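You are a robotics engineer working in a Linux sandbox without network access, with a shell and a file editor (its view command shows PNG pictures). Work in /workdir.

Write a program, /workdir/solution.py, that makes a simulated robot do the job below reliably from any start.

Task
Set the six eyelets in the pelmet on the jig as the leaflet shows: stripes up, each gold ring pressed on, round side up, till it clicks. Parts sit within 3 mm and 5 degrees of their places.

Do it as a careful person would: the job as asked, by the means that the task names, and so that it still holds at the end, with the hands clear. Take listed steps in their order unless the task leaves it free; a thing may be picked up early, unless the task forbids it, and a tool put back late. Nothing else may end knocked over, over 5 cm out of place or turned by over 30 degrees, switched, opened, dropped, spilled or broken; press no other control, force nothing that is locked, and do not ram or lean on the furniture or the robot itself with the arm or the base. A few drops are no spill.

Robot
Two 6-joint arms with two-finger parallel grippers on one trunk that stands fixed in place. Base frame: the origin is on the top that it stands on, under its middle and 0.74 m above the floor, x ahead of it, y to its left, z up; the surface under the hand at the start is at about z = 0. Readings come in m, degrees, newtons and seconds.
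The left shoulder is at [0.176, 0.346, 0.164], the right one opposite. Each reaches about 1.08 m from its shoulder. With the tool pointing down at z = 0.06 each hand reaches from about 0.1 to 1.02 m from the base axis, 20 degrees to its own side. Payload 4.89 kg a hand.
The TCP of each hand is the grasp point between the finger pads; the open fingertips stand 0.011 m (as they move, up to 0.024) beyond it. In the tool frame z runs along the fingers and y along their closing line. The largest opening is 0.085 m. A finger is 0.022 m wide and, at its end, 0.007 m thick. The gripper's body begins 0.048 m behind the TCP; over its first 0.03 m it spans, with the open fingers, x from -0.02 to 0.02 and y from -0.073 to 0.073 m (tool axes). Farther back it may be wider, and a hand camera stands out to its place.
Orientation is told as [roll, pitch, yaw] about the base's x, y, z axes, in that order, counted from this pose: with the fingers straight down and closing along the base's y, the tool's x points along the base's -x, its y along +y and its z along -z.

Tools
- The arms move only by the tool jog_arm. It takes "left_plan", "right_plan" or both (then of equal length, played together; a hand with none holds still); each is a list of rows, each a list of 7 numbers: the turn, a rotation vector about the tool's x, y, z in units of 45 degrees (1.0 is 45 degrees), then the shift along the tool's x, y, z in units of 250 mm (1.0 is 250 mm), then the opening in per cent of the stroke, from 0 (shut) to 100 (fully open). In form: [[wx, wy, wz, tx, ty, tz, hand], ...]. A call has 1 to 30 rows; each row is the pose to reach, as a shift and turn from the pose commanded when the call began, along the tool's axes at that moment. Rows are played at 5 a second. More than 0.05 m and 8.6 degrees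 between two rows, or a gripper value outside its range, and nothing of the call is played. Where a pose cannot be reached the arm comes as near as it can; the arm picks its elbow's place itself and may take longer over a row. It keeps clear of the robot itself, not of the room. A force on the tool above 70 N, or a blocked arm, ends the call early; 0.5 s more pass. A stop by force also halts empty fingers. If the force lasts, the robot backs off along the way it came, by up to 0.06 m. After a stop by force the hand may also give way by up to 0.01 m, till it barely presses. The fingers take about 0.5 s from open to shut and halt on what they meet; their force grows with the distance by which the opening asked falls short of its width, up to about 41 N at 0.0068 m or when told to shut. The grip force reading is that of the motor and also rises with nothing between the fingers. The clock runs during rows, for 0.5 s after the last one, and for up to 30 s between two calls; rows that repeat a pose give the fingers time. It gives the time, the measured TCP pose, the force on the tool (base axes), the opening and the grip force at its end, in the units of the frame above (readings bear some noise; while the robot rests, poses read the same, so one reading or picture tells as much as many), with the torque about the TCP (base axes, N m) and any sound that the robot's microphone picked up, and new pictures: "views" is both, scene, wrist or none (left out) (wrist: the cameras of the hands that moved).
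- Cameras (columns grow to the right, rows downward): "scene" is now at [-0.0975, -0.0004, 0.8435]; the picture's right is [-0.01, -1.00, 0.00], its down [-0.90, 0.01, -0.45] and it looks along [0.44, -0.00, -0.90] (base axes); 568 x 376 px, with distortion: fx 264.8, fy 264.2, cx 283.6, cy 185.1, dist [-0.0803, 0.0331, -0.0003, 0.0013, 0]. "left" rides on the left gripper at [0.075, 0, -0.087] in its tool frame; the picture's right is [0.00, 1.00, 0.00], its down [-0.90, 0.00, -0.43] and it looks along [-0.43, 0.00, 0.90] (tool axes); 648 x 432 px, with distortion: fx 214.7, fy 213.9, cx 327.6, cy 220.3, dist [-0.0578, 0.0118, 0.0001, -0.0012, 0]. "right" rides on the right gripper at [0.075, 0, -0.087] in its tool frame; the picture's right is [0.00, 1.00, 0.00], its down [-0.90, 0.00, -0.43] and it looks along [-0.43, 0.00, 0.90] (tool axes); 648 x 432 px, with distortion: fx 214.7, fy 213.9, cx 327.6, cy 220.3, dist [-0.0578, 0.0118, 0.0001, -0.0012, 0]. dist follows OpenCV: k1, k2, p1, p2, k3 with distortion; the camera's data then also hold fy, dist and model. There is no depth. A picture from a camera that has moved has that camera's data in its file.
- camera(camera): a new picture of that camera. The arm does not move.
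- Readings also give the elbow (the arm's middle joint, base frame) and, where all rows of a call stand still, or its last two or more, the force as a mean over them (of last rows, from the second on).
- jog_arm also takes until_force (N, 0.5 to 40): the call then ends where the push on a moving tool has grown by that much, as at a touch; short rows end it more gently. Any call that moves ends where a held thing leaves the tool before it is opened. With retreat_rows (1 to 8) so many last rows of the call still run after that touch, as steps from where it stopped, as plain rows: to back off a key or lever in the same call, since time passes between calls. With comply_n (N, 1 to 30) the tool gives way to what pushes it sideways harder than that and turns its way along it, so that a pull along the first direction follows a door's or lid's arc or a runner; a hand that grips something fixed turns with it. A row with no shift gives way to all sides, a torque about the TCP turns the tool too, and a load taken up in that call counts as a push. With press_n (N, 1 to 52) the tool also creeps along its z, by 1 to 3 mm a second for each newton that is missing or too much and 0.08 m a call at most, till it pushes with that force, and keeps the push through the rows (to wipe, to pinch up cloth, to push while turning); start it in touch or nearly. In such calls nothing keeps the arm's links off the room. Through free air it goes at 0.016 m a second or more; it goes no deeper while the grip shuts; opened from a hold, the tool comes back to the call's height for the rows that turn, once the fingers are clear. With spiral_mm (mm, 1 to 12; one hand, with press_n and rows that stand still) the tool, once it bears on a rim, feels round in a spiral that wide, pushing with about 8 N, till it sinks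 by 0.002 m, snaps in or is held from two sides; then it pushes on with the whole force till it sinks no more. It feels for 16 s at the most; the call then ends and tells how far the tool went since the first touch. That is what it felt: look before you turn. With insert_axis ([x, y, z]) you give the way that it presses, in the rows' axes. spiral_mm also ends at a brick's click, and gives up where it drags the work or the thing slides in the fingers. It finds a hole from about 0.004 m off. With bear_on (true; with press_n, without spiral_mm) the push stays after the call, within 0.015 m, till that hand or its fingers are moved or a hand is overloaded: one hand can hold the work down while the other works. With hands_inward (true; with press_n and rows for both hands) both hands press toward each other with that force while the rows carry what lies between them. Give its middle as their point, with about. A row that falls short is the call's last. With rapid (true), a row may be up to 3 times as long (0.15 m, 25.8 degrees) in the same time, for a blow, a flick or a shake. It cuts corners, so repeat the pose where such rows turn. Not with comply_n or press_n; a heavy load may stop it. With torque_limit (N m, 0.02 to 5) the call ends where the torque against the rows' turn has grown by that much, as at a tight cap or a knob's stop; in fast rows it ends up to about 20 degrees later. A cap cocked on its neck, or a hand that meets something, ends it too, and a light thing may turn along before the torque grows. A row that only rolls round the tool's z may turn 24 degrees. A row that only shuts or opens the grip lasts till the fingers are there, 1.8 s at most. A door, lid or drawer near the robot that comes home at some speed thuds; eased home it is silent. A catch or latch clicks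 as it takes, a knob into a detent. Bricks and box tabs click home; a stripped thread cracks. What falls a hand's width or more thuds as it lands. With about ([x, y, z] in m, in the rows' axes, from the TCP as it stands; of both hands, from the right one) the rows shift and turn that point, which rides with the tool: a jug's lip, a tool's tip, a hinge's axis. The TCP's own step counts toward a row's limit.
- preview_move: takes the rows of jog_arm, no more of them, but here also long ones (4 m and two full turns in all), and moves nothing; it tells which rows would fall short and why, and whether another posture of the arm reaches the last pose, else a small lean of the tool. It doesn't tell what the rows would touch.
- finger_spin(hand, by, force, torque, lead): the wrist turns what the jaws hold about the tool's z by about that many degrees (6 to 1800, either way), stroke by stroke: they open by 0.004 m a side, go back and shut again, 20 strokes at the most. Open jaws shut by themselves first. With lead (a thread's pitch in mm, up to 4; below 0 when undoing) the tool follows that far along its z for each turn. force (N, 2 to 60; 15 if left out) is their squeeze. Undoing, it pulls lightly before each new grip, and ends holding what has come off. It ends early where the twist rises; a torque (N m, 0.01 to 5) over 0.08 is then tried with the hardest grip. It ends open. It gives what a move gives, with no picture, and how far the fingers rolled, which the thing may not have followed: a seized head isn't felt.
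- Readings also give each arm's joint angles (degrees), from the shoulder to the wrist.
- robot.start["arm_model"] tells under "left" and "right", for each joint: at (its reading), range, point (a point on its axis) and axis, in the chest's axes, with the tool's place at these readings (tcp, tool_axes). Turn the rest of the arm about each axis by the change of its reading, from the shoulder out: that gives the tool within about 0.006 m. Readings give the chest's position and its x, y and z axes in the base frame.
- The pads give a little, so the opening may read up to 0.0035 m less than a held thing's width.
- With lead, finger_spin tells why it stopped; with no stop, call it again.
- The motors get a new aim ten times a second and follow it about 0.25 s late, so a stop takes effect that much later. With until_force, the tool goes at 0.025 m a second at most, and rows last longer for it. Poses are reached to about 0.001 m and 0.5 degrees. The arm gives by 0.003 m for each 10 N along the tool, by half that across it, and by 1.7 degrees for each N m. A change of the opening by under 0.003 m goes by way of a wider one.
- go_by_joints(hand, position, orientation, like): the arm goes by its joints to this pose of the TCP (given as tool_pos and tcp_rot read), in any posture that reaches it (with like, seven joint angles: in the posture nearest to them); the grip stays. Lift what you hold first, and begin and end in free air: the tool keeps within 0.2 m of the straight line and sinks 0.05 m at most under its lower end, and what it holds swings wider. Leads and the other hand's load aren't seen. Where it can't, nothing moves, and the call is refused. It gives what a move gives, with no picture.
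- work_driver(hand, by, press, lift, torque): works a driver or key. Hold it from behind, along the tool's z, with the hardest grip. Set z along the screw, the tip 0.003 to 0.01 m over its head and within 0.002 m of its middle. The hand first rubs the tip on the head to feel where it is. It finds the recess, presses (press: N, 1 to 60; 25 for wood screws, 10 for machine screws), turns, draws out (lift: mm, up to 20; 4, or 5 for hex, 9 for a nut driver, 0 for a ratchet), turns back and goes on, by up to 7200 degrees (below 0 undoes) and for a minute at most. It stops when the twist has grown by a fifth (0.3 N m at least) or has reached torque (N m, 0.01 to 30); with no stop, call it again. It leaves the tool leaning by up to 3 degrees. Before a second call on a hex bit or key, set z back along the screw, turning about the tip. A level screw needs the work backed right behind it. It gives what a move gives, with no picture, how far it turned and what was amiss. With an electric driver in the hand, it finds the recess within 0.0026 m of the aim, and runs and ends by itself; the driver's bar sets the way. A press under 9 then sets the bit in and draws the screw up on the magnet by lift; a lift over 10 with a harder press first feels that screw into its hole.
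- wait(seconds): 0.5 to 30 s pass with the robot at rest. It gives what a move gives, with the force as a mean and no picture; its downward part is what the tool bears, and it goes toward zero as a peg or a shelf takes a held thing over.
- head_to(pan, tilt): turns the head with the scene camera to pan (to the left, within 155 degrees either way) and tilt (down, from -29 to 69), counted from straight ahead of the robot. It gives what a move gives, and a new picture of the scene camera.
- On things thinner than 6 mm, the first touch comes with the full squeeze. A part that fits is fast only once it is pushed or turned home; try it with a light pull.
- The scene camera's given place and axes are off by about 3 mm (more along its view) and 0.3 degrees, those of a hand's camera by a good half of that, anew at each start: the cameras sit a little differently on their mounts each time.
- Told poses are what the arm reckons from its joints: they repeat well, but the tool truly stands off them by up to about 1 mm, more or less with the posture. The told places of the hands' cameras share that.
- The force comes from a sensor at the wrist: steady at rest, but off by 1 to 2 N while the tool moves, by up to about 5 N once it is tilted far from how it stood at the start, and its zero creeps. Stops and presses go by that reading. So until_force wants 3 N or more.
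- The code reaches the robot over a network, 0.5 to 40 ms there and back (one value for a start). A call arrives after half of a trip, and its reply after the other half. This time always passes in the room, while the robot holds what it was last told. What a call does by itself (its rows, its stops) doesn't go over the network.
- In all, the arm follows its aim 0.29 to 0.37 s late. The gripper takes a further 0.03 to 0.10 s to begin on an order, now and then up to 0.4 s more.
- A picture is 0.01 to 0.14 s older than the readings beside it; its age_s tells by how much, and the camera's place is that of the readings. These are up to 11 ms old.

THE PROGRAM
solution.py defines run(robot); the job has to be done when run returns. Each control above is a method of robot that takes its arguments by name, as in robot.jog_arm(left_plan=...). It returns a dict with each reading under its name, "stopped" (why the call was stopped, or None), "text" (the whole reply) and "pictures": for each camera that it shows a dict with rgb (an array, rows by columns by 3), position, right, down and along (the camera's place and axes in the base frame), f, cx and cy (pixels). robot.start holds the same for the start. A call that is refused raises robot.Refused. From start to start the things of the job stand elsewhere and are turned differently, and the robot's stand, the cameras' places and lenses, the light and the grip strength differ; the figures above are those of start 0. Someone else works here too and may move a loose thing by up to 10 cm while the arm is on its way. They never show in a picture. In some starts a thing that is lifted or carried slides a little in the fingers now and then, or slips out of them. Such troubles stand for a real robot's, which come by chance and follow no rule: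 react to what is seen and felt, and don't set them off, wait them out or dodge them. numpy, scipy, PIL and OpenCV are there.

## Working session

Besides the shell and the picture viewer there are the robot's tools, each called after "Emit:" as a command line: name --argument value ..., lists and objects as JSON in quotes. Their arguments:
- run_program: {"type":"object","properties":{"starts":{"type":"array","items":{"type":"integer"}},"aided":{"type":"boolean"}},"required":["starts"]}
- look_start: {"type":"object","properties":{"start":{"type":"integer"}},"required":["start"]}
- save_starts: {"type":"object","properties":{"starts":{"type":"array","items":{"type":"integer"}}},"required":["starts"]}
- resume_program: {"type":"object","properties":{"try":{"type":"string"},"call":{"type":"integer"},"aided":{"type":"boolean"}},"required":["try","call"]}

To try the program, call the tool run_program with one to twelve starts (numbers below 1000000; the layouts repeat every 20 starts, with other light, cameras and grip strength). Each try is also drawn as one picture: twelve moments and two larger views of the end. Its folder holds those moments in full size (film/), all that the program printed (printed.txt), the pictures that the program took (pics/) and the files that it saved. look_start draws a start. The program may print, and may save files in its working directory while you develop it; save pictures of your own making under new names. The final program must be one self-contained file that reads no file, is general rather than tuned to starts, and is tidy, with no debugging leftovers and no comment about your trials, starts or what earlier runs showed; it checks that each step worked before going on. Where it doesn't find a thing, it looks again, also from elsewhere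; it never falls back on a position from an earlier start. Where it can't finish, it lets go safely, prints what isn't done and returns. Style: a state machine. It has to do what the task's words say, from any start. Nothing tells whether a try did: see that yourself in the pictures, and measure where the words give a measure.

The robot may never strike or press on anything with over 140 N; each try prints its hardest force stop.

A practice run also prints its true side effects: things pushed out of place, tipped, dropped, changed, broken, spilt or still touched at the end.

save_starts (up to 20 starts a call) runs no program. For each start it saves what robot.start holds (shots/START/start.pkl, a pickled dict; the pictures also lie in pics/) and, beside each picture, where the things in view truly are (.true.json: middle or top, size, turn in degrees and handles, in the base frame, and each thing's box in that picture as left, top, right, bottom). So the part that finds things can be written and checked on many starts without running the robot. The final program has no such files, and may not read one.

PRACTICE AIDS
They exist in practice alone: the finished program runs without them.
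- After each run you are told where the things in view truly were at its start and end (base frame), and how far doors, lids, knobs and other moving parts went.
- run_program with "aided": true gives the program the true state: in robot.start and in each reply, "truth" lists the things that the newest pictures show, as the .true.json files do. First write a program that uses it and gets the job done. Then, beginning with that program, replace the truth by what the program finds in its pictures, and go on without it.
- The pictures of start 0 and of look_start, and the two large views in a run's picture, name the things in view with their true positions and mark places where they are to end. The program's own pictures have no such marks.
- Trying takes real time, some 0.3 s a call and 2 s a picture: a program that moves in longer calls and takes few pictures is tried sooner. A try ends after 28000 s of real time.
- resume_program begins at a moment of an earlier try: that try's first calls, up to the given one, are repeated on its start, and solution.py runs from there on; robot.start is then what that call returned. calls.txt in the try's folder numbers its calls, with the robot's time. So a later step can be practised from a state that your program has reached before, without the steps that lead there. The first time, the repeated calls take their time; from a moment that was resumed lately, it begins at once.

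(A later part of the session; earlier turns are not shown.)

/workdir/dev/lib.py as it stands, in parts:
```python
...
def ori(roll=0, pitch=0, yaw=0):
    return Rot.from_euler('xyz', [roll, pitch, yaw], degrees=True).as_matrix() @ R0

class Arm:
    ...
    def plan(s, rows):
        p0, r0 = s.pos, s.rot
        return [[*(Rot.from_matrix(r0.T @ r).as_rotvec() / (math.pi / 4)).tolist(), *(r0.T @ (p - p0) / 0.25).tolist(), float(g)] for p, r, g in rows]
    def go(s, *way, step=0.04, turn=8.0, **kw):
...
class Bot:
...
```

View /workdir/v/a.png

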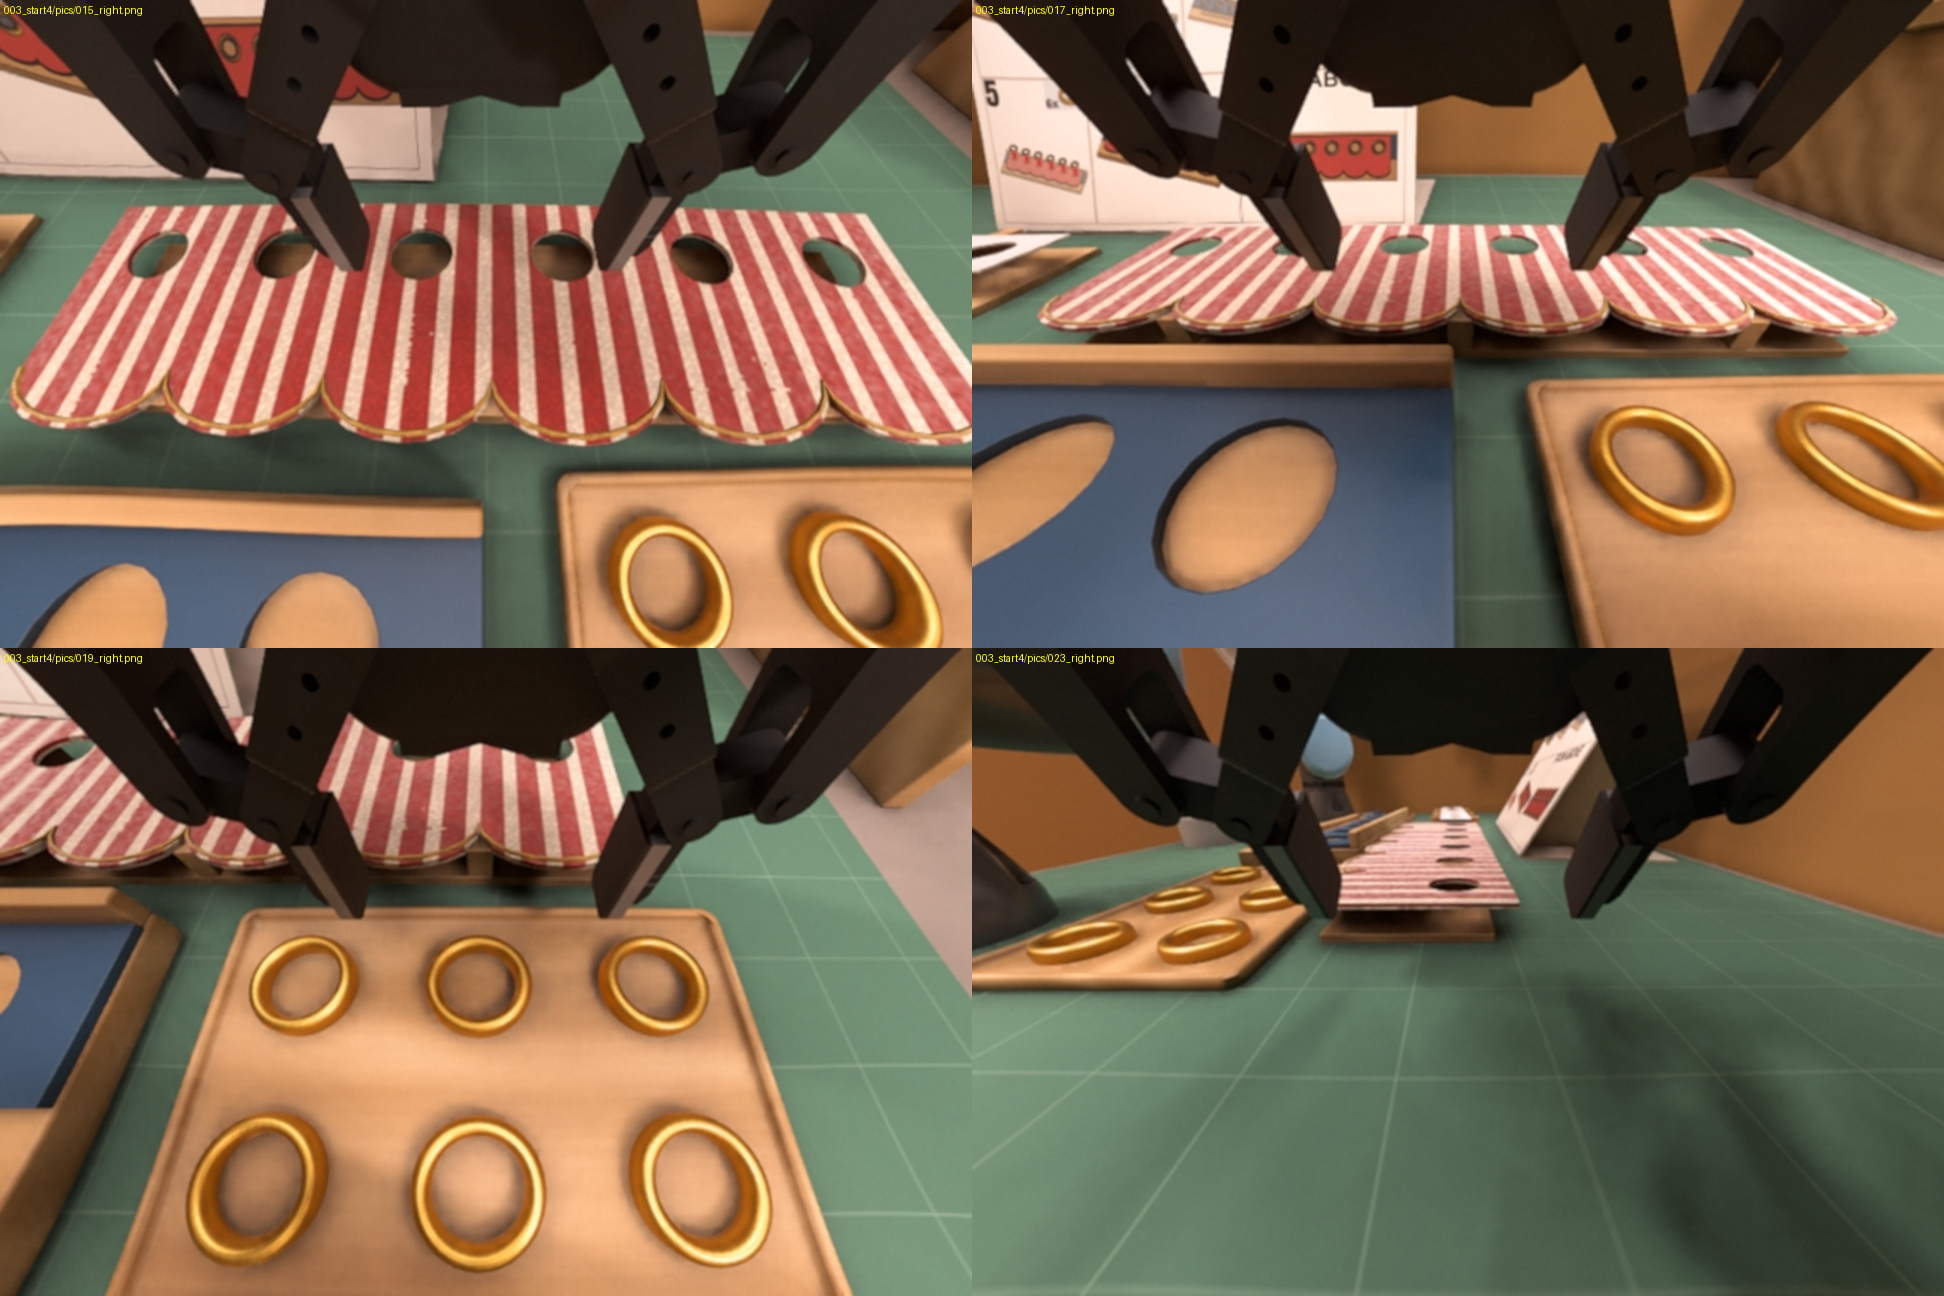

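View /workdir/v/b.png

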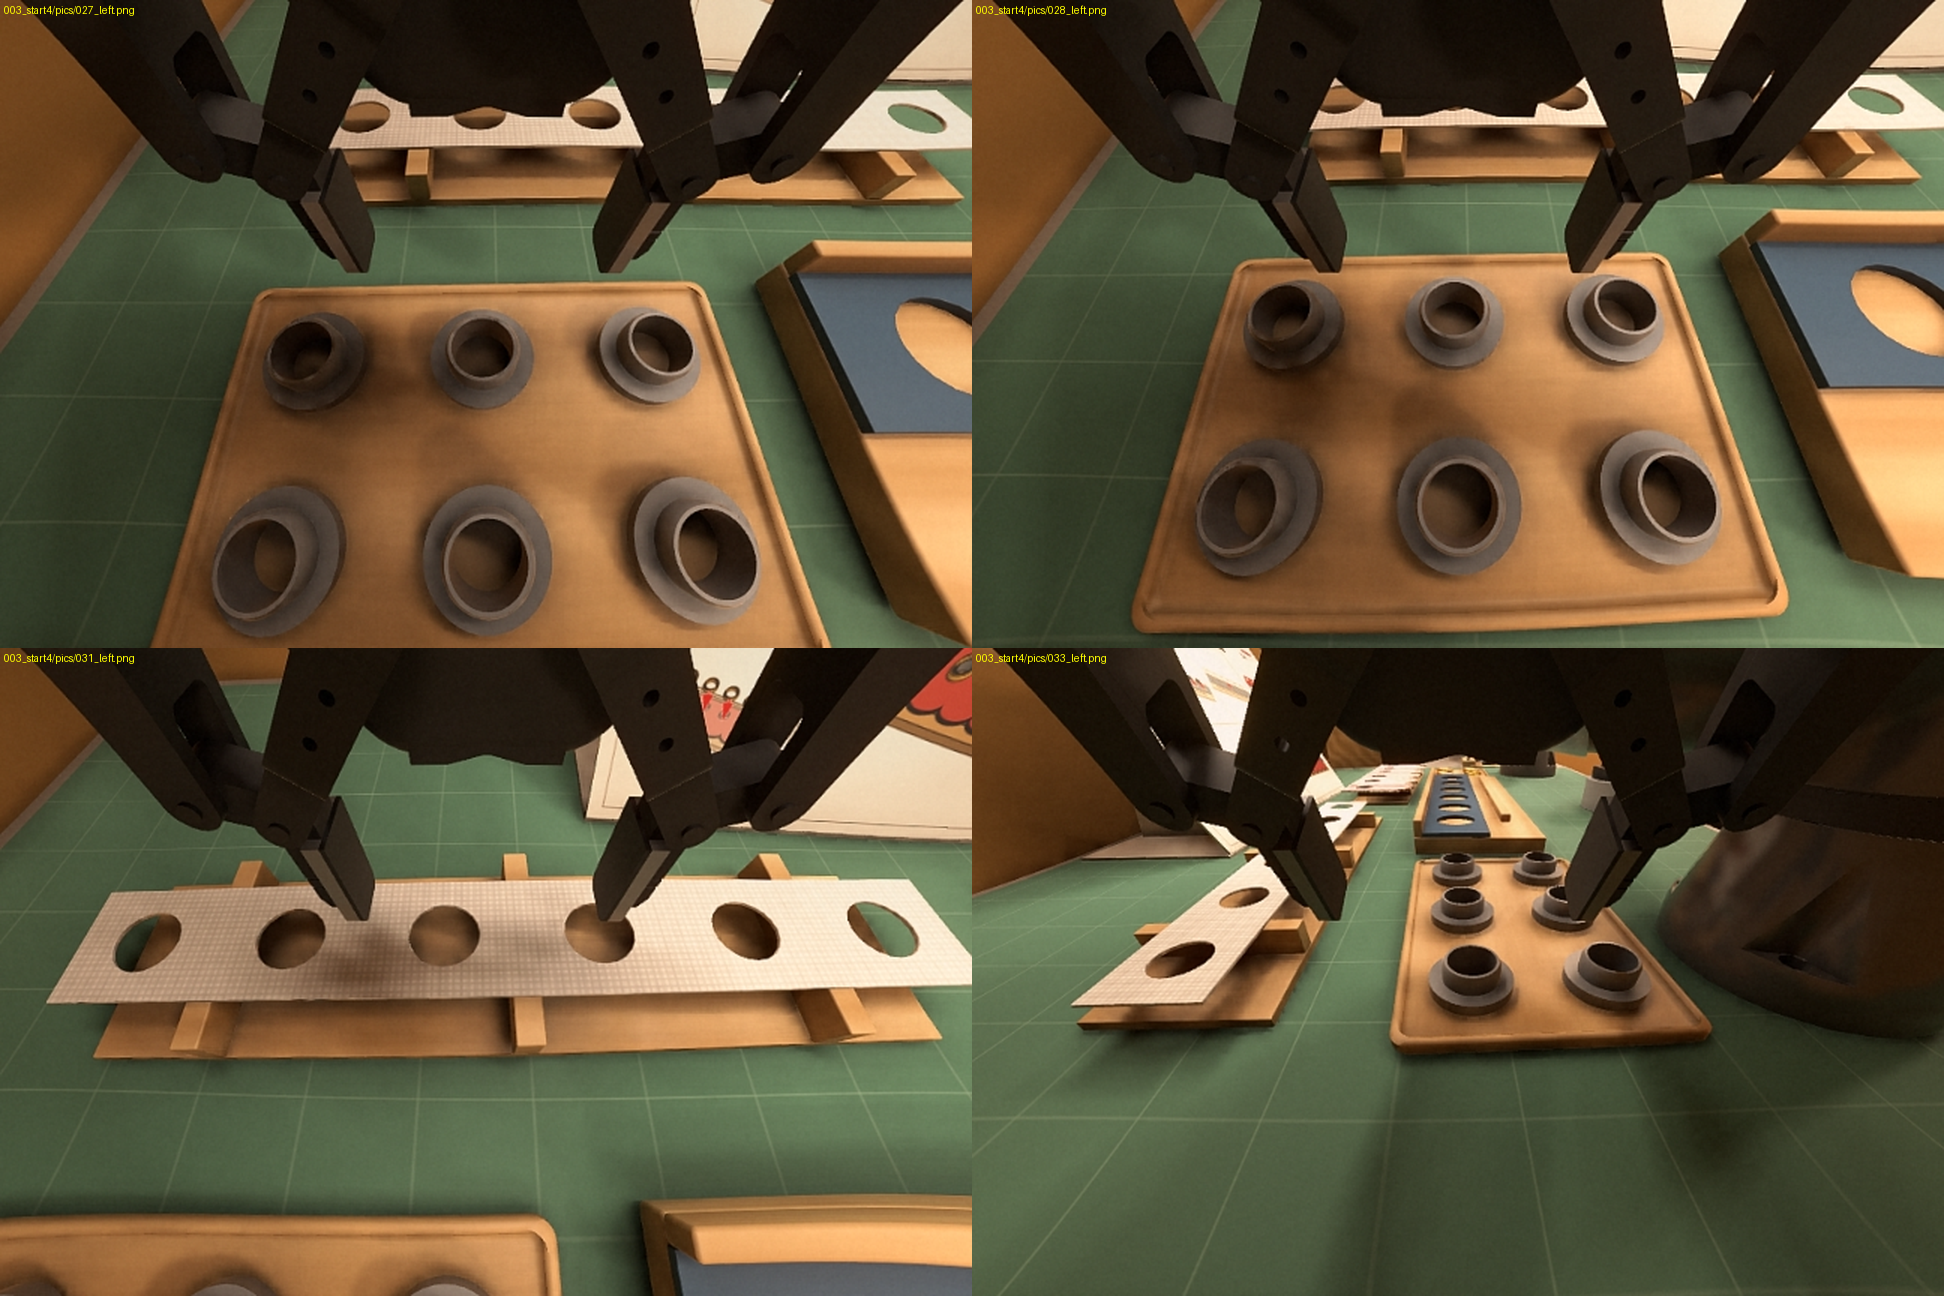

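```bash
cd /workdir && cat > dev/vis.py <<'EOF'
import json, numpy as np, cv2
from PIL import Image
def load(path):
    d = json.load(open(path.replace('.png', '.json')))
    d = {k: (np.array(v) if isinstance(v, list) else v) for k, v in d.items()}
    d['rgb'] = np.array(Image.open(path).convert('RGB'))
    return d
def project(p, X):
    X = np.asarray(X, float) - p['position']
    x, y, z = X @ p['right'], X @ p['down'], X @ p['along']
    z = np.maximum(z, 1e-6)
    x, y = x / z, y / z
    k1, k2, p1, p2, k3 = p['dist']
    r2 = x * x + y * y
    s = 1 + r2 * (k1 + r2 * (k2 + r2 * k3))
    xd = x * s + 2 * p1 * x * y + p2 * (r2 + 2 * x * x)
    yd = y * s + p1 * (r2 + 2 * y * y) + 2 * p2 * x * y
    return np.stack([p['f'] * xd + p['cx'], p['fy'] * yd + p['cy']], -1)
def ray(p, uv):
    K = np.array([[p['f'], 0, p['cx']], [0, p['fy'], p['cy']], [0, 0, 1]])
    n = cv2.undistortPointsIter(np.array(uv, float).reshape(-1, 1, 2), K, np.array(p['dist'], float), None, None, (3, 50, 1e-9)).reshape(-1, 2)
    d = n[:, :1] * p['right'] + n[:, 1:] * p['down'] + p['along']
    return d / np.linalg.norm(d, axis=1, keepdims=True)
def hit(p, uv, z):
    d = ray(p, uv)
    return p['position'] + d * ((z - p['position'][2]) / d[:, 2:3])
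def ortho(p, z, x0, x1, y0, y1, res):
    """rows: x from x1 down to x0; cols: y from y1 down to y0"""
    xs = np.arange(x1, x0, -res); ys = np.arange(y1, y0, -res)
    X, Y = np.meshgrid(xs, ys, indexing='ij')
    uv = project(p, np.stack([X, Y, np.full_like(X, z)], -1)).astype(np.float32)
    return cv2.remap(p['rgb'], uv[..., 0], uv[..., 1], cv2.INTER_CUBIC)
def grid(im, x1, y1, res, step=0.01):
    im = im.copy(); H, W = im.shape[:2]
    for k in range(-200, 200):
        r = int(round((x1 - k * step) / res)); c = int(round((y1 - k * step) / res))
        if 0 <= r < H:
            im[r, ::3] = (0, 255, 255); cv2.putText(im, '%d' % round(k * step * 1000), (2, r - 2), 0, 0.4, (255, 255, 0), 1)
        if 0 <= c < W:
            im[::3, c] = (0, 255, 255); cv2.putText(im, '%d' % round(k * step * 1000), (c + 2, 12), 0, 0.4, (255, 255, 0), 1)
    return im
def tri(obs):
    A = np.zeros((3, 3)); b = np.zeros(3)
    for p, uv in obs:
        d = ray(p, [uv])[0]; M = np.eye(3) - np.outer(d, d); A += M; b += M @ p['position']
    return np.linalg.solve(A, b)
EOF
cd dev; python3 -c "
from vis import *
P='../runs/003_start4/pics/'
res=0.0002
a=grid(ortho(load(P+'015_right.png'),0.026,0.32,0.47,-0.32,-0.13,res),0.47,-0.13,res)
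b=grid(ortho(load(P+'009_right.png'),0.024,0.17,0.32,-0.23,-0.04,res),0.32,-0.04,res)
c=grid(ortho(load(P+'031_left.png'),0.026,0.35,0.48,0.19,0.38,res),0.48,0.38,res)
d=grid(ortho(load(P+'028_left.png'),0.0235,0.17,0.30,0.29,0.48,res),0.30,0.48,res)
w=min(i.shape[1] for i in (a,b,c,d))
f=lambda i,h:i[:h,:w]
Image.fromarray(np.vstack([np.hstack([f(a,750),f(b,750)]),np.hstack([f(c,650),f(d,650)])])).save('../v/a.png')
"
```

```text
(no output)
```

View /workdir/v/a.png

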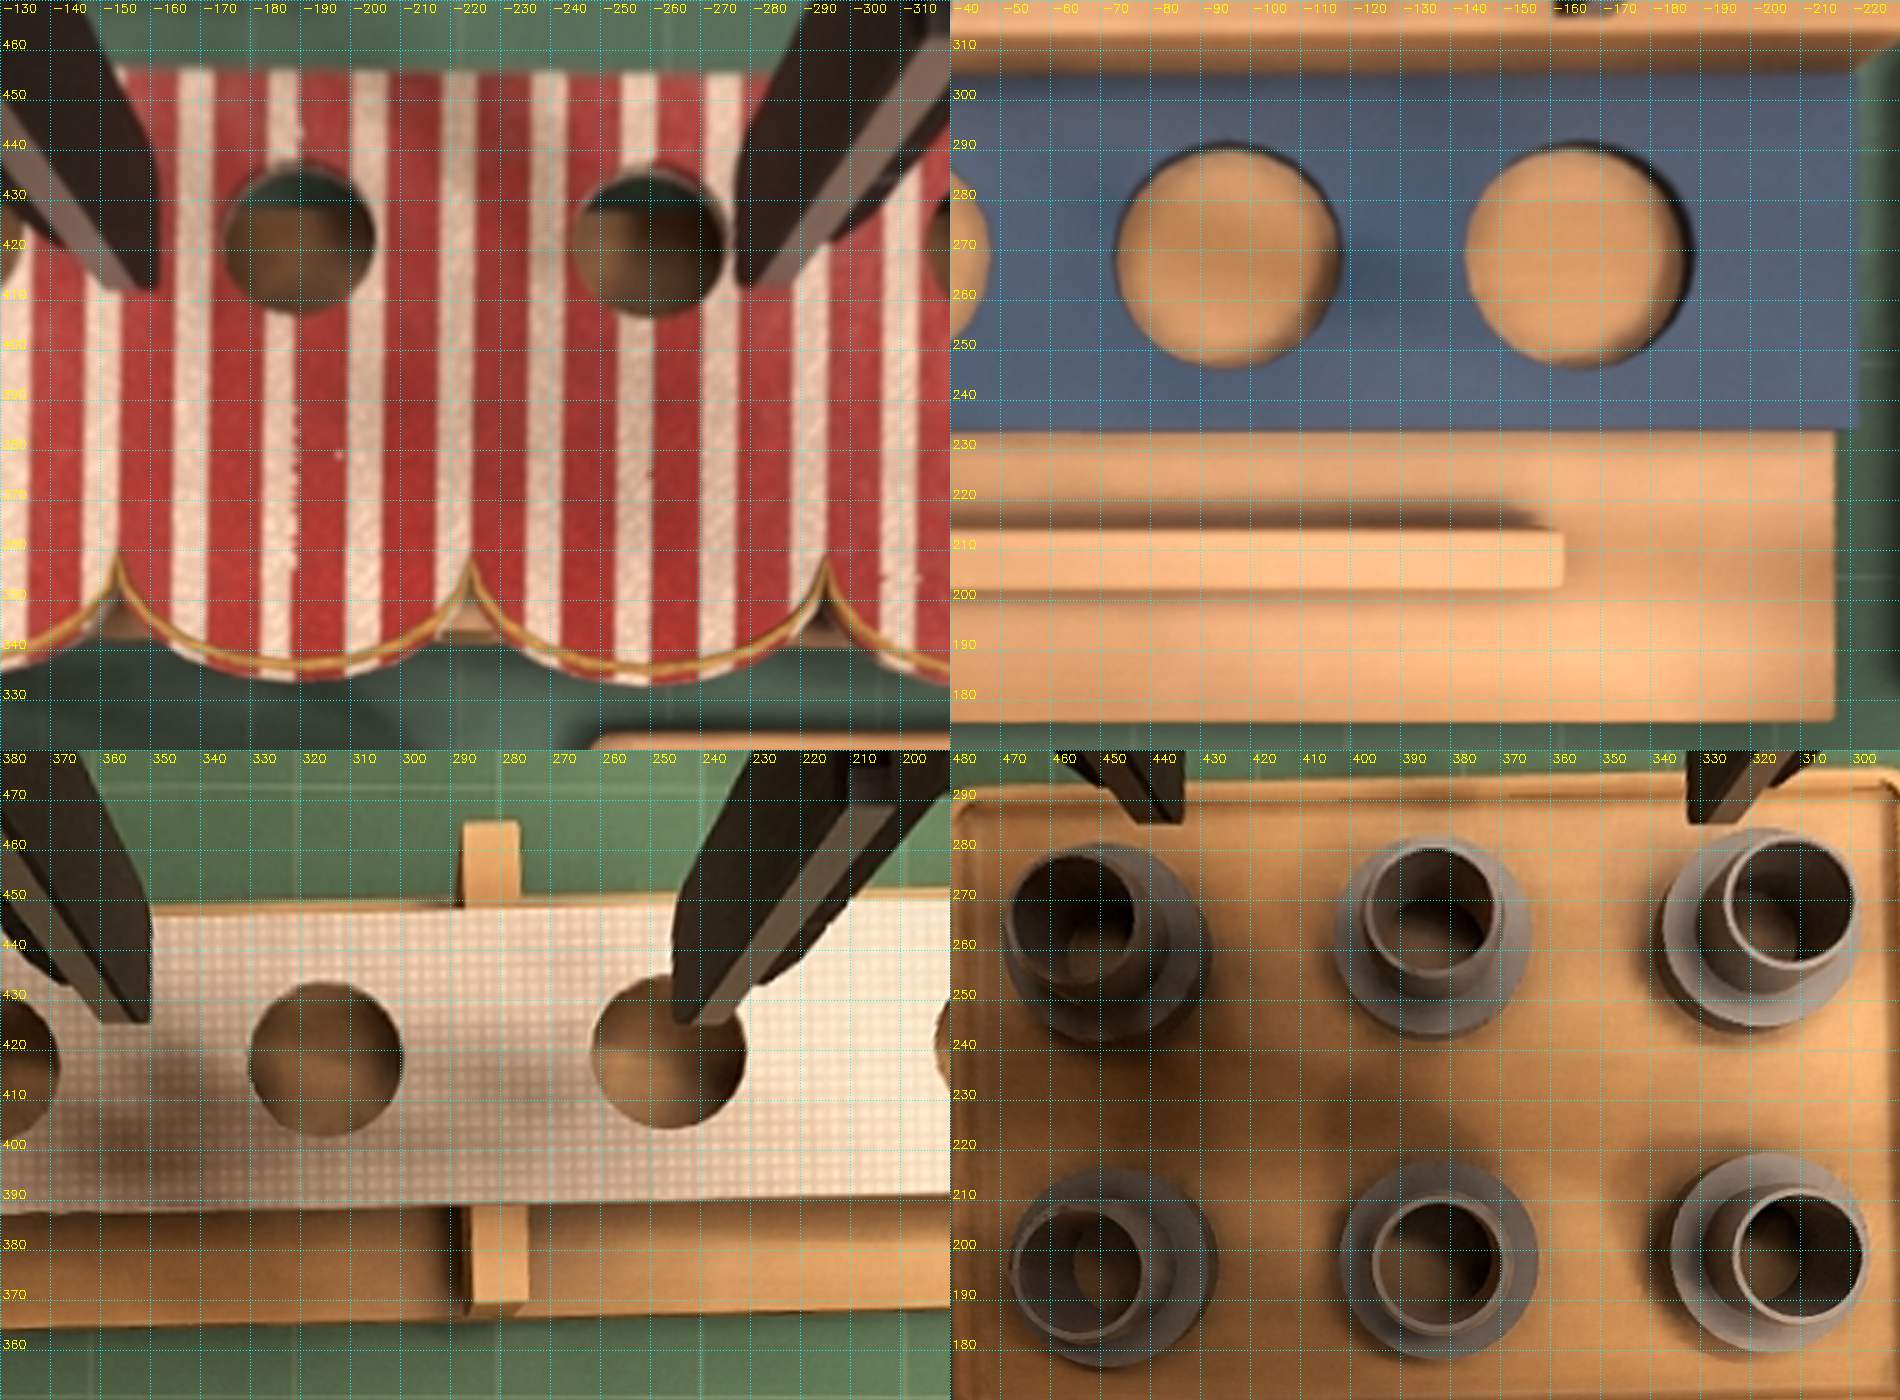

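```bash
cd /workdir/dev && cat > e2.py <<'EOF'
def prev(b, a, poses):
    rows = [(np.array(p, float), r, 100) for p, r in poses]
    try:
        r = b.robot.preview_move(**{a.side + '_plan': a.plan(rows)})
    except b.robot.Refused as e:
        return 'REF ' + str(e)
    return r
def run(robot):
    b = Bot(robot); L, R = b.L, b.R
    L.go(([0.40, 0.40, 0.25], ori()))
    R.go(([0.40, -0.40, 0.25], ori()))
    r = prev(b, L, [([0.3, 0.4, 0.1], ori(0,0,90)), ([0.2, 0.45, 0.1], ori(0,0,90)), ([0.2, 0.45, 0.03], ori(0,0,90))])
    print(r)
    for a, pts in ((L, [(0.2, 0.3), (0.2, 0.38), (0.2, 0.46), (0.27, 0.3), (0.27, 0.38), (0.27, 0.46), (0.27, -0.165)]),
                   (R, [(0.2, 0.3), (0.2, 0.38), (0.2, 0.46), (0.27, 0.3), (0.27, 0.46), (0.27, 0.185)])):
        for x, y in pts:
            for yaw in (-90, 0, 90, 170):
                r = prev(b, a, [([0.35, y, 0.15], ori(0,0,yaw/2)), ([x, y, 0.10], ori(0,0,yaw)), ([x, y, 0.03], ori(0,0,yaw))])
                print(a.side, x, y, yaw, r if isinstance(r, str) else r['text'][:400])
EOF
cat lib.py e2.py > ../solution.py
```

```text
(no output)
```

Emit:
run_program --starts '[4]' --aided true

```text
start 4: the program ran to its end; ended at 6 s after 55 calls; force stops 0; side effects: none; picture: runs/004_start4/film.png
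truly, at the start (base frame, m): buckram strip middle [0.421, 0.282, 0.025], turned -89.0 degrees; striped pelmet middle [0.395, -0.224, 0.026], turned -91.0 degrees; eyelet collar middle [0.196, 0.456, 0.014], turned -89.0 degrees; eyelet collar middle [0.198, 0.383, 0.014], turned -89.0 degrees; eyelet collar middle [0.2, 0.31, 0.014], turned -89.0 degrees; eyelet collar middle [0.268, 0.458, 0.014], turned -89.0 degrees; eyelet collar middle [0.27, 0.385, 0.014], turned -89.0 degrees; eyelet collar middle [0.272, 0.312, 0.014], turned -89.0 degrees; eyelet ring middle [0.214, -0.29, 0.009], turned -90.0 degrees; eyelet ring middle [0.214, -0.363, 0.009], turned -90.0 degrees; eyelet ring middle [0.214, -0.436, 0.009], turned -90.0 degrees; eyelet ring middle [0.286, -0.29, 0.009], turned -90.0 degrees; eyelet ring middle [0.286, -0.363, 0.009], turned -90.0 degrees; eyelet ring middle [0.286, -0.436, 0.009], turned -90.0 degrees; leaflet middle [0.607, 0.018, 0.133], turned -93.0 degrees; eyelet setting jig middle [0.245, 0.01, 0.019], turned -90.0 degrees
truly, at the end (base frame, m): buckram strip middle [0.421, 0.282, 0.025], turned -89.0 degrees; striped pelmet middle [0.395, -0.224, 0.026], turned -91.0 degrees; eyelet collar middle [0.196, 0.456, 0.014], turned -89.0 degrees; eyelet collar middle [0.198, 0.383, 0.014], turned -89.0 degrees; eyelet collar middle [0.2, 0.31, 0.014], turned -89.0 degrees; eyelet collar middle [0.268, 0.458, 0.014], turned -89.0 degrees; eyelet collar middle [0.27, 0.385, 0.014], turned -89.0 degrees; eyelet collar middle [0.272, 0.312, 0.014], turned -89.0 degrees; eyelet ring middle [0.214, -0.29, 0.009], turned -90.0 degrees; eyelet ring middle [0.214, -0.363, 0.009], turned -90.0 degrees; eyelet ring middle [0.214, -0.436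, 0.009], turned -90.0 degrees; eyelet ring middle [0.286, -0.29, 0.009], turned -90.0 degrees; eyelet ring middle [0.286, -0.363, 0.009], turned -90.0 degrees; eyelet ring middle [0.286, -0.436, 0.009], turned -90.0 degrees; buckram rest middle [0.421, 0.282, 0.012], turned -89.0 degrees; front ring tray middle [0.25, -0.363, 0.005], turned -90.0 degrees
.46 -90 right hand would fall short: row 1, 2, 3 (row 1: the arm would meet the other arm; short by 0.136 m and 7.0 degrees; no clear posture reaches the last pose from here)
right 0.2 0.46 0 right hand would fall short: row 1, 2, 3 (row 1: the arm would meet the other arm; short by 0.136 m and 0.0 degrees; no clear posture reaches the last pose from here; it does with the tool turned by [21.0, 21.0, 0.0] degrees about the base axes)
right 0.2 0.46 90 right hand would fall short: row 1, 2, 3 (row 1: the arm would meet the other arm; short by 0.136 m and 7.0 degrees; no clear posture reaches the last pose from here)
right 0.2 0.46 170 right hand would fall short: row 1, 2, 3 (row 1: the arm would meet the other arm; short by 0.136 m and 13.0 degrees; no clear posture reaches the last pose from here; it does with the tool turned by [25.0, 17.0, 0.0] degrees about the base axes)
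right 0.27 0.3 -90 every row is in reach
right 0.27 0.3 0 right hand would fall short: row 2, 3 (row 2: the arm would meet the other arm; short by 0.007 m and 0.0 degrees; no clear posture reaches the last pose from here; it does with the tool turned by [-11.0, 11.0, 0.0] degrees about the base axes)
right 0.27 0.3 90 every row is in reach
right 0.27 0.3 170 every row is in reach
right 0.27 0.46 -90 right hand would fall short: row 1, 2, 3 (row 1: the arm would meet the other arm; short by 0.136 m and 7.0 degrees; no clear posture reaches the last pose from here; it does with the tool turned by [15.0, 0.0, 0.0] degrees about the base axes)
right 0.27 0.46 0 right hand would fall short: row 1, 2, 3 (row 1: the arm would meet the other arm; short by 0.136 m and 0.0 degrees; no clear posture reaches the last pose from here; it does with the tool turned by [15.0, 0.0, 0.0] degrees about the base axes)
right 0.27 0.46 90 right hand would fall short: row 1, 2, 3 (row 1: the arm would meet the other arm; short by 0.136 m and 7.0 degrees; no clear posture reaches the last pose from here; it does with the tool turned by [15.0, 0.0, 0.0] degrees about the base axes)
right 0.27 0.46 170 right hand would fall short: row 1, 2, 3 (row 1: the arm would meet the other arm; short by 0.136 m and 13.0 degrees; no clear posture reaches the last pose from here; it does with the tool turned by [15.0, -3.0, 0.0] degrees about the base axes)
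right 0.27 0.185 -90 every row is in reach
right 0.27 0.185 0 every row is in reach
right 0.27 0.185 90 every row is in reach
right 0.27 0.185 170 every row is in reach
```

```bash
cd /workdir && cat > dev/short.py <<'EOF'
import sys,re
for l in sys.stdin:
    for a,b in [('hand would fall short: ',''),('the arm would meet ','meet '),('no clear posture reaches the last pose from here','noposture'),('it does with the tool turned by','turn'),(' degrees about the base axes',''),('every row is in reach','OK'),(' degrees','d'),("the robot's body",'body')]:
        l=l.replace(a,b)
    print(l.rstrip()[:260])
EOF
head -30 runs/004_start4/printed.txt | python3 dev/short.py
```

```text
{'stopped': None, 'text': "left row 2, 3 (row 2: meet body; short by 0.061 m and 0.0d; noposture)", 'left hand would fall short': "row 2, 3 (row 2: meet body; short by 0.061 m and 0.0d; noposture)", 'truth': [{'name': 'buckram strip', 'centre': [0.421, 0.282, 
left 0.2 0.3 -90 left row 2, 3 (row 2: meet body; short by 0.038 m and 11.0d; noposture; turn [0.0, 15.0, 0.0])
left 0.2 0.3 0 left row 2, 3 (row 2: meet body; short by 0.042 m and 0.0d; noposture; turn [0.0, 30.0, 0.0])
left 0.2 0.3 90 left row 2, 3 (row 2: meet body; short by 0.037 m and 11.0d; noposture; turn [0.0, 15.0, 0.0])
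left 0.2 0.3 170 left row 2, 3 (row 2: meet body; short by 0.014 m and 8.0d; noposture; turn [15.0, -3.0, 0.0])
left 0.2 0.38 -90 left row 2, 3 (row 2: meet body; short by 0.074 m and 21.0d; noposture; turn [0.0, 30.0, 0.0])
left 0.2 0.38 0 left row 2, 3 (row 2: meet body; short by 0.062 m and 0.0d; noposture; turn [0.0, 30.0, 0.0])
left 0.2 0.38 90 left row 2, 3 (row 2: meet body; short by 0.051 m and 15.0d; noposture; turn [0.0, 30.0, 0.0])
left 0.2 0.38 170 left row 2, 3 (row 2: meet body; short by 0.074 m and 40.0d; noposture; turn [30.0, -5.0, 0.0])
left 0.2 0.46 -90 left row 2, 3 (row 2: meet body; short by 0.059 m and 17.0d; noposture)
left 0.2 0.46 0 left row 2, 3 (row 2: meet body; short by 0.062 m and 0.0d; noposture; turn [0.0, 30.0, 0.0])
left 0.2 0.46 90 left row 2, 3 (row 2: meet body; short by 0.07 m and 20.0d; noposture)
left 0.2 0.46 170 left row 2, 3 (row 2: meet body; short by 0.073 m and 39.0d; noposture; turn [-17.0, 25.0, 0.0])
left 0.27 0.3 -90 left row 3 (row 3: meet body; short by 0.007 m and 0.0d; noposture; turn [0.0, 15.0, 0.0])
left 0.27 0.3 0 left row 3 (row 3: meet body; short by 0.007 m and 0.0d; noposture; turn [-11.0, 11.0, 0.0])
left 0.27 0.3 90 left row 3 (row 3: meet body; short by 0.007 m and 0.0d; noposture; turn [0.0, -15.0, 0.0])
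left 0.27 0.3 170 left row 3 (row 3: meet body; short by 0.007 m and 0.0d; noposture; turn [15.0, -3.0, 0.0])
left 0.27 0.38 -90 left row 3 (row 3: meet body; short by 0.034 m and 0.0d; noposture; turn [0.0, 15.0, 0.0])
left 0.27 0.38 0 left row 3 (row 3: meet body; short by 0.057 m and 0.0d; noposture; turn [-11.0, 11.0, 0.0])
left 0.27 0.38 90 left row 3 (row 3: meet body; short by 0.034 m and 0.0d; noposture; turn [-11.0, 11.0, 0.0])
left 0.27 0.38 170 left row 3 (row 3: meet body; short by 0.034 m and 0.0d; noposture; turn [9.0, -12.0, 0.0])
left 0.27 0.46 -90 left row 3 (row 3: meet body; short by 0.034 m and 0.0d; noposture; turn [0.0, 15.0, 0.0])
left 0.27 0.46 0 left row 3 (row 3: meet body; short by 0.034 m and 0.0d; noposture; turn [-15.0, 0.0, 0.0])
left 0.27 0.46 90 left row 3 (row 3: meet body; short by 0.034 m and 0.0d; noposture; turn [-15.0, 0.0, 0.0])
left 0.27 0.46 170 left row 3 (row 3: meet body; short by 0.034 m and 0.0d; noposture; turn [15.0, -3.0, 0.0])
left 0.27 -0.165 -90 OK
left 0.27 -0.165 0 OK
left 0.27 -0.165 90 OK
left 0.27 -0.165 170 left row 2, 3 (row 2: joint 6 at its end (1 is at the shoulder); short by 0.055 m and 48.0d; another posture of the arm reaches the last pose)
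right 0.2 0.3 -90 right row 2, 3 (row 2: meet the other arm; short by 0.07 m and 20.0d; noposture)
```

```bash
cd /workdir/dev && cat >> lib.py <<'EOF'

def lean(az, tilt):
    return ori(0, tilt, az)

def prev(b, a, poses):
    rows = [(np.array(p, float), r, 100) for p, r in poses]
    return b.robot.preview_move(**{a.side + '_plan': a.plan(rows)})['text']
EOF
cat > e3.py <<'EOF'
def run(robot):
    b = Bot(robot); L, R = b.L, b.R
    L.go(([0.40, 0.40, 0.20], lean(0, 30)))
    R.go(([0.40, -0.40, 0.20], lean(0, 30)))
    out = []
    for a, sg in ((L, 1), (R, -1)):
      for x, y in ([(0.19, 0.28), (0.19, 0.38), (0.19, 0.46), (0.16, 0.34), (0.16, 0.5), (0.26, 0.3), (0.26, 0.38), (0.26, 0.46)] if sg > 0 else [(0.19, 0.36), (0.19, 0.45)]):
        out.append('%s %s %s' % (a.side, x, y * sg))
        for tilt in (15, 25, 30, 35, 45):
            s = '  tilt %d: ' % tilt
            for az in (-60, -40, -20, 0, 20, 40, 60):
                Rm = lean(az * sg, tilt)
                tip = np.array([x, y * sg, 0.010])
                p = tip - 0.022 * Rm[:, 2]
                t = prev(b, a, [(p + [0.05, 0, 0.08], Rm), (p + [0, 0, 0.06], Rm), (p, Rm)])
                if 'every row' in t: s += ' OK  '
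                else: s += ' ' + t.split('row ', 1)[1].split(' (')[0].replace(', ', '').ljust(4)
            out.append(s)
    print('\n'.join(out))
EOF
cat lib.py e3.py > ../solution.py
```

```text
(no output)
```

Emit:
run_program --starts '[4]' --aided true

```text
start 4: the program ran to its end; ended at 17 s after 352 calls; force stops 0; side effects: none; picture: runs/005_start4/film.png
truly, at the start (base frame, m): buckram strip middle [0.421, 0.282, 0.025], turned -89.0 degrees; striped pelmet middle [0.395, -0.224, 0.026], turned -91.0 degrees; eyelet collar middle [0.196, 0.456, 0.014], turned -89.0 degrees; eyelet collar middle [0.198, 0.383, 0.014], turned -89.0 degrees; eyelet collar middle [0.2, 0.31, 0.014], turned -89.0 degrees; eyelet collar middle [0.268, 0.458, 0.014], turned -89.0 degrees; eyelet collar middle [0.27, 0.385, 0.014], turned -89.0 degrees; eyelet collar middle [0.272, 0.312, 0.014], turned -89.0 degrees; eyelet ring middle [0.214, -0.29, 0.009], turned -90.0 degrees; eyelet ring middle [0.214, -0.363, 0.009], turned -90.0 degrees; eyelet ring middle [0.214, -0.436, 0.009], turned -90.0 degrees; eyelet ring middle [0.286, -0.29, 0.009], turned -90.0 degrees; eyelet ring middle [0.286, -0.363, 0.009], turned -90.0 degrees; eyelet ring middle [0.286, -0.436, 0.009], turned -90.0 degrees; leaflet middle [0.607, 0.018, 0.133], turned -93.0 degrees; eyelet setting jig middle [0.245, 0.01, 0.019], turned -90.0 degrees
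truly, at the end (base frame, m): buckram strip middle [0.421, 0.282, 0.025], turned -89.0 degrees; striped pelmet middle [0.395, -0.224, 0.026], turned -91.0 degrees; eyelet collar middle [0.268, 0.458, 0.014], turned -89.0 degrees; eyelet collar middle [0.27, 0.385, 0.014], turned -89.0 degrees; eyelet collar middle [0.272, 0.312, 0.014], turned -89.0 degrees; eyelet ring middle [0.214, -0.29, 0.009], turned -90.0 degrees; eyelet ring middle [0.214, -0.363, 0.009], turned -90.0 degrees; eyelet ring middle [0.214, -0.436, 0.009], turned -90.0 degrees; eyelet ring middle [0.286, -0.29, 0.009], turned -90.0 degrees; eyelet ring middle [0.286, -0.363, 0.009], turned -90.0 degrees; eyelet ring middle [0.286, -0.436, 0.009], turned -90.0 degrees; buckram rest middle [0.421, 0.282, 0.012], turned -89.0 degrees; front ring tray middle [0.25, -0.363, 0.005], turned -90.0 degrees; back ring tray middle [0.234, 0.384, 0.005], turned -89.0 degrees; pelmet rest middle [0.396, -0.224, 0.012], turned -91.0 degrees; thread guide post middle [0.21, -0.62, 0.027], turned -90.0 degrees
ft 0.19 0.28
  tilt 15:  OK   OK   3    23   23   23   23  
  tilt 25:  OK   OK   OK   OK   3    23   123 
  tilt 30:  OK   OK   OK   OK   3    23   123 
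  tilt 35:  OK   OK   OK   OK   OK   23   123 
  tilt 45:  OK   OK   OK   OK   OK   23   123 
left 0.19 0.38
  tilt 15:  23   23   23   23   23   123  123 
  tilt 25:  3    OK   OK   3    23   23   23  
  tilt 30:  OK   OK   OK   OK   23   23   23  
  tilt 35:  OK   OK   OK   OK   3    23   23  
  tilt 45:  OK   OK   OK   OK   OK   3    23  
left 0.19 0.46
  tilt 15:  23   23   23   23   23   23   23  
  tilt 25:  23   3    3    OK   OK   3    23  
  tilt 30:  23   3    OK   OK   OK   OK   23  
  tilt 35:  23   3    OK   OK   OK   OK   3   
  tilt 45:  23   3    OK   OK   OK   OK   OK  
left 0.16 0.34
  tilt 15:  23   23   23   23   123  123  123 
  tilt 25:  23   2    23   23   23   123  123 
  tilt 30:  OK   OK   OK   23   23   23   123 
  tilt 35:  OK   OK   OK   3    23   23   123 
  tilt 45:  OK   OK   OK   OK   23   23   123 
left 0.16 0.5
  tilt 15:  23   23   23   23   23   23   23  
  tilt 25:  23   23   23   23   2    2    23  
  tilt 30:  23   23   3    3    OK   OK   3   
  tilt 35:  23   23   3    3    OK   OK   OK  
  tilt 45:  23   23   3    OK   OK   OK   OK  
left 0.26 0.3
  tilt 15:  OK   OK   OK   OK   OK   OK   OK  
  tilt 25:  OK   OK   OK   OK   OK   OK   OK  
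  tilt 30:  OK   OK   OK   OK   OK   OK   OK  
  tilt 35:  OK   OK   OK   OK   OK   OK   OK  
  tilt 45:  OK   OK   OK   OK   OK   OK   OK  
left 0.26 0.38
  tilt 15:  OK   OK   OK   OK   OK   3    23  
  tilt 25:  OK   OK   OK   OK   OK   OK   3   
  tilt 30:  OK   OK   OK   OK   OK   OK   OK  
  tilt 35:  OK   OK   OK   OK   OK   OK   OK  
  tilt 45:  OK   OK   OK   OK   OK   OK   OK  
left 0.26 0.46
  tilt 15:  3    OK   OK   OK   OK   OK   3   
  tilt 25:  OK   OK   OK   OK   OK   OK   OK  
  tilt 30:  OK   OK   OK   OK   OK   OK   OK  
  tilt 35:  OK   OK   OK   OK   OK   OK   OK  
  tilt 45:  OK   OK   OK   OK   OK   OK   OK  
right 0.19 -0.36
  tilt 15:  23   23   23   23   23   23   123 
  tilt 25:  OK   OK   OK   3    23   23   23  
  tilt 30:  OK   OK   OK   OK   23   23   23  
  tilt 35:  OK   OK   OK   OK   3    23   23  
  tilt 45:  OK   OK   OK   OK   OK   3    23  
right 0.19 -0.45
  tilt 15:  23   23   23   23   23   23   23  
  tilt 25:  23   3    3    OK   OK   23   23  
  tilt 30:  23   3    OK   OK   OK   3    23  
  tilt 35:  23   3    OK   OK   OK   OK   23  
  tilt 45:  23   3    OK   OK   OK   OK   OK
```

```bash
cd /workdir && head -24 runs/005_start4/printed.txt
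```

```text
left 0.19 0.28
  tilt 15:  OK   OK   3    23   23   23   23  
  tilt 25:  OK   OK   OK   OK   3    23   123 
  tilt 30:  OK   OK   OK   OK   3    23   123 
  tilt 35:  OK   OK   OK   OK   OK   23   123 
  tilt 45:  OK   OK   OK   OK   OK   23   123 
left 0.19 0.38
  tilt 15:  23   23   23   23   23   123  123 
  tilt 25:  3    OK   OK   3    23   23   23  
  tilt 30:  OK   OK   OK   OK   23   23   23  
  tilt 35:  OK   OK   OK   OK   3    23   23  
  tilt 45:  OK   OK   OK   OK   OK   3    23  
left 0.19 0.46
  tilt 15:  23   23   23   23   23   23   23  
  tilt 25:  23   3    3    OK   OK   3    23  
  tilt 30:  23   3    OK   OK   OK   OK   23  
  tilt 35:  23   3    OK   OK   OK   OK   3   
  tilt 45:  23   3    OK   OK   OK   OK   OK  
left 0.16 0.34
  tilt 15:  23   23   23   23   123  123  123 
  tilt 25:  23   2    23   23   23   123  123 
  tilt 30:  OK   OK   OK   23   23   23   123 
  tilt 35:  OK   OK   OK   3    23   23   123 
  tilt 45:  OK   OK   OK   OK   23   23   123 
```

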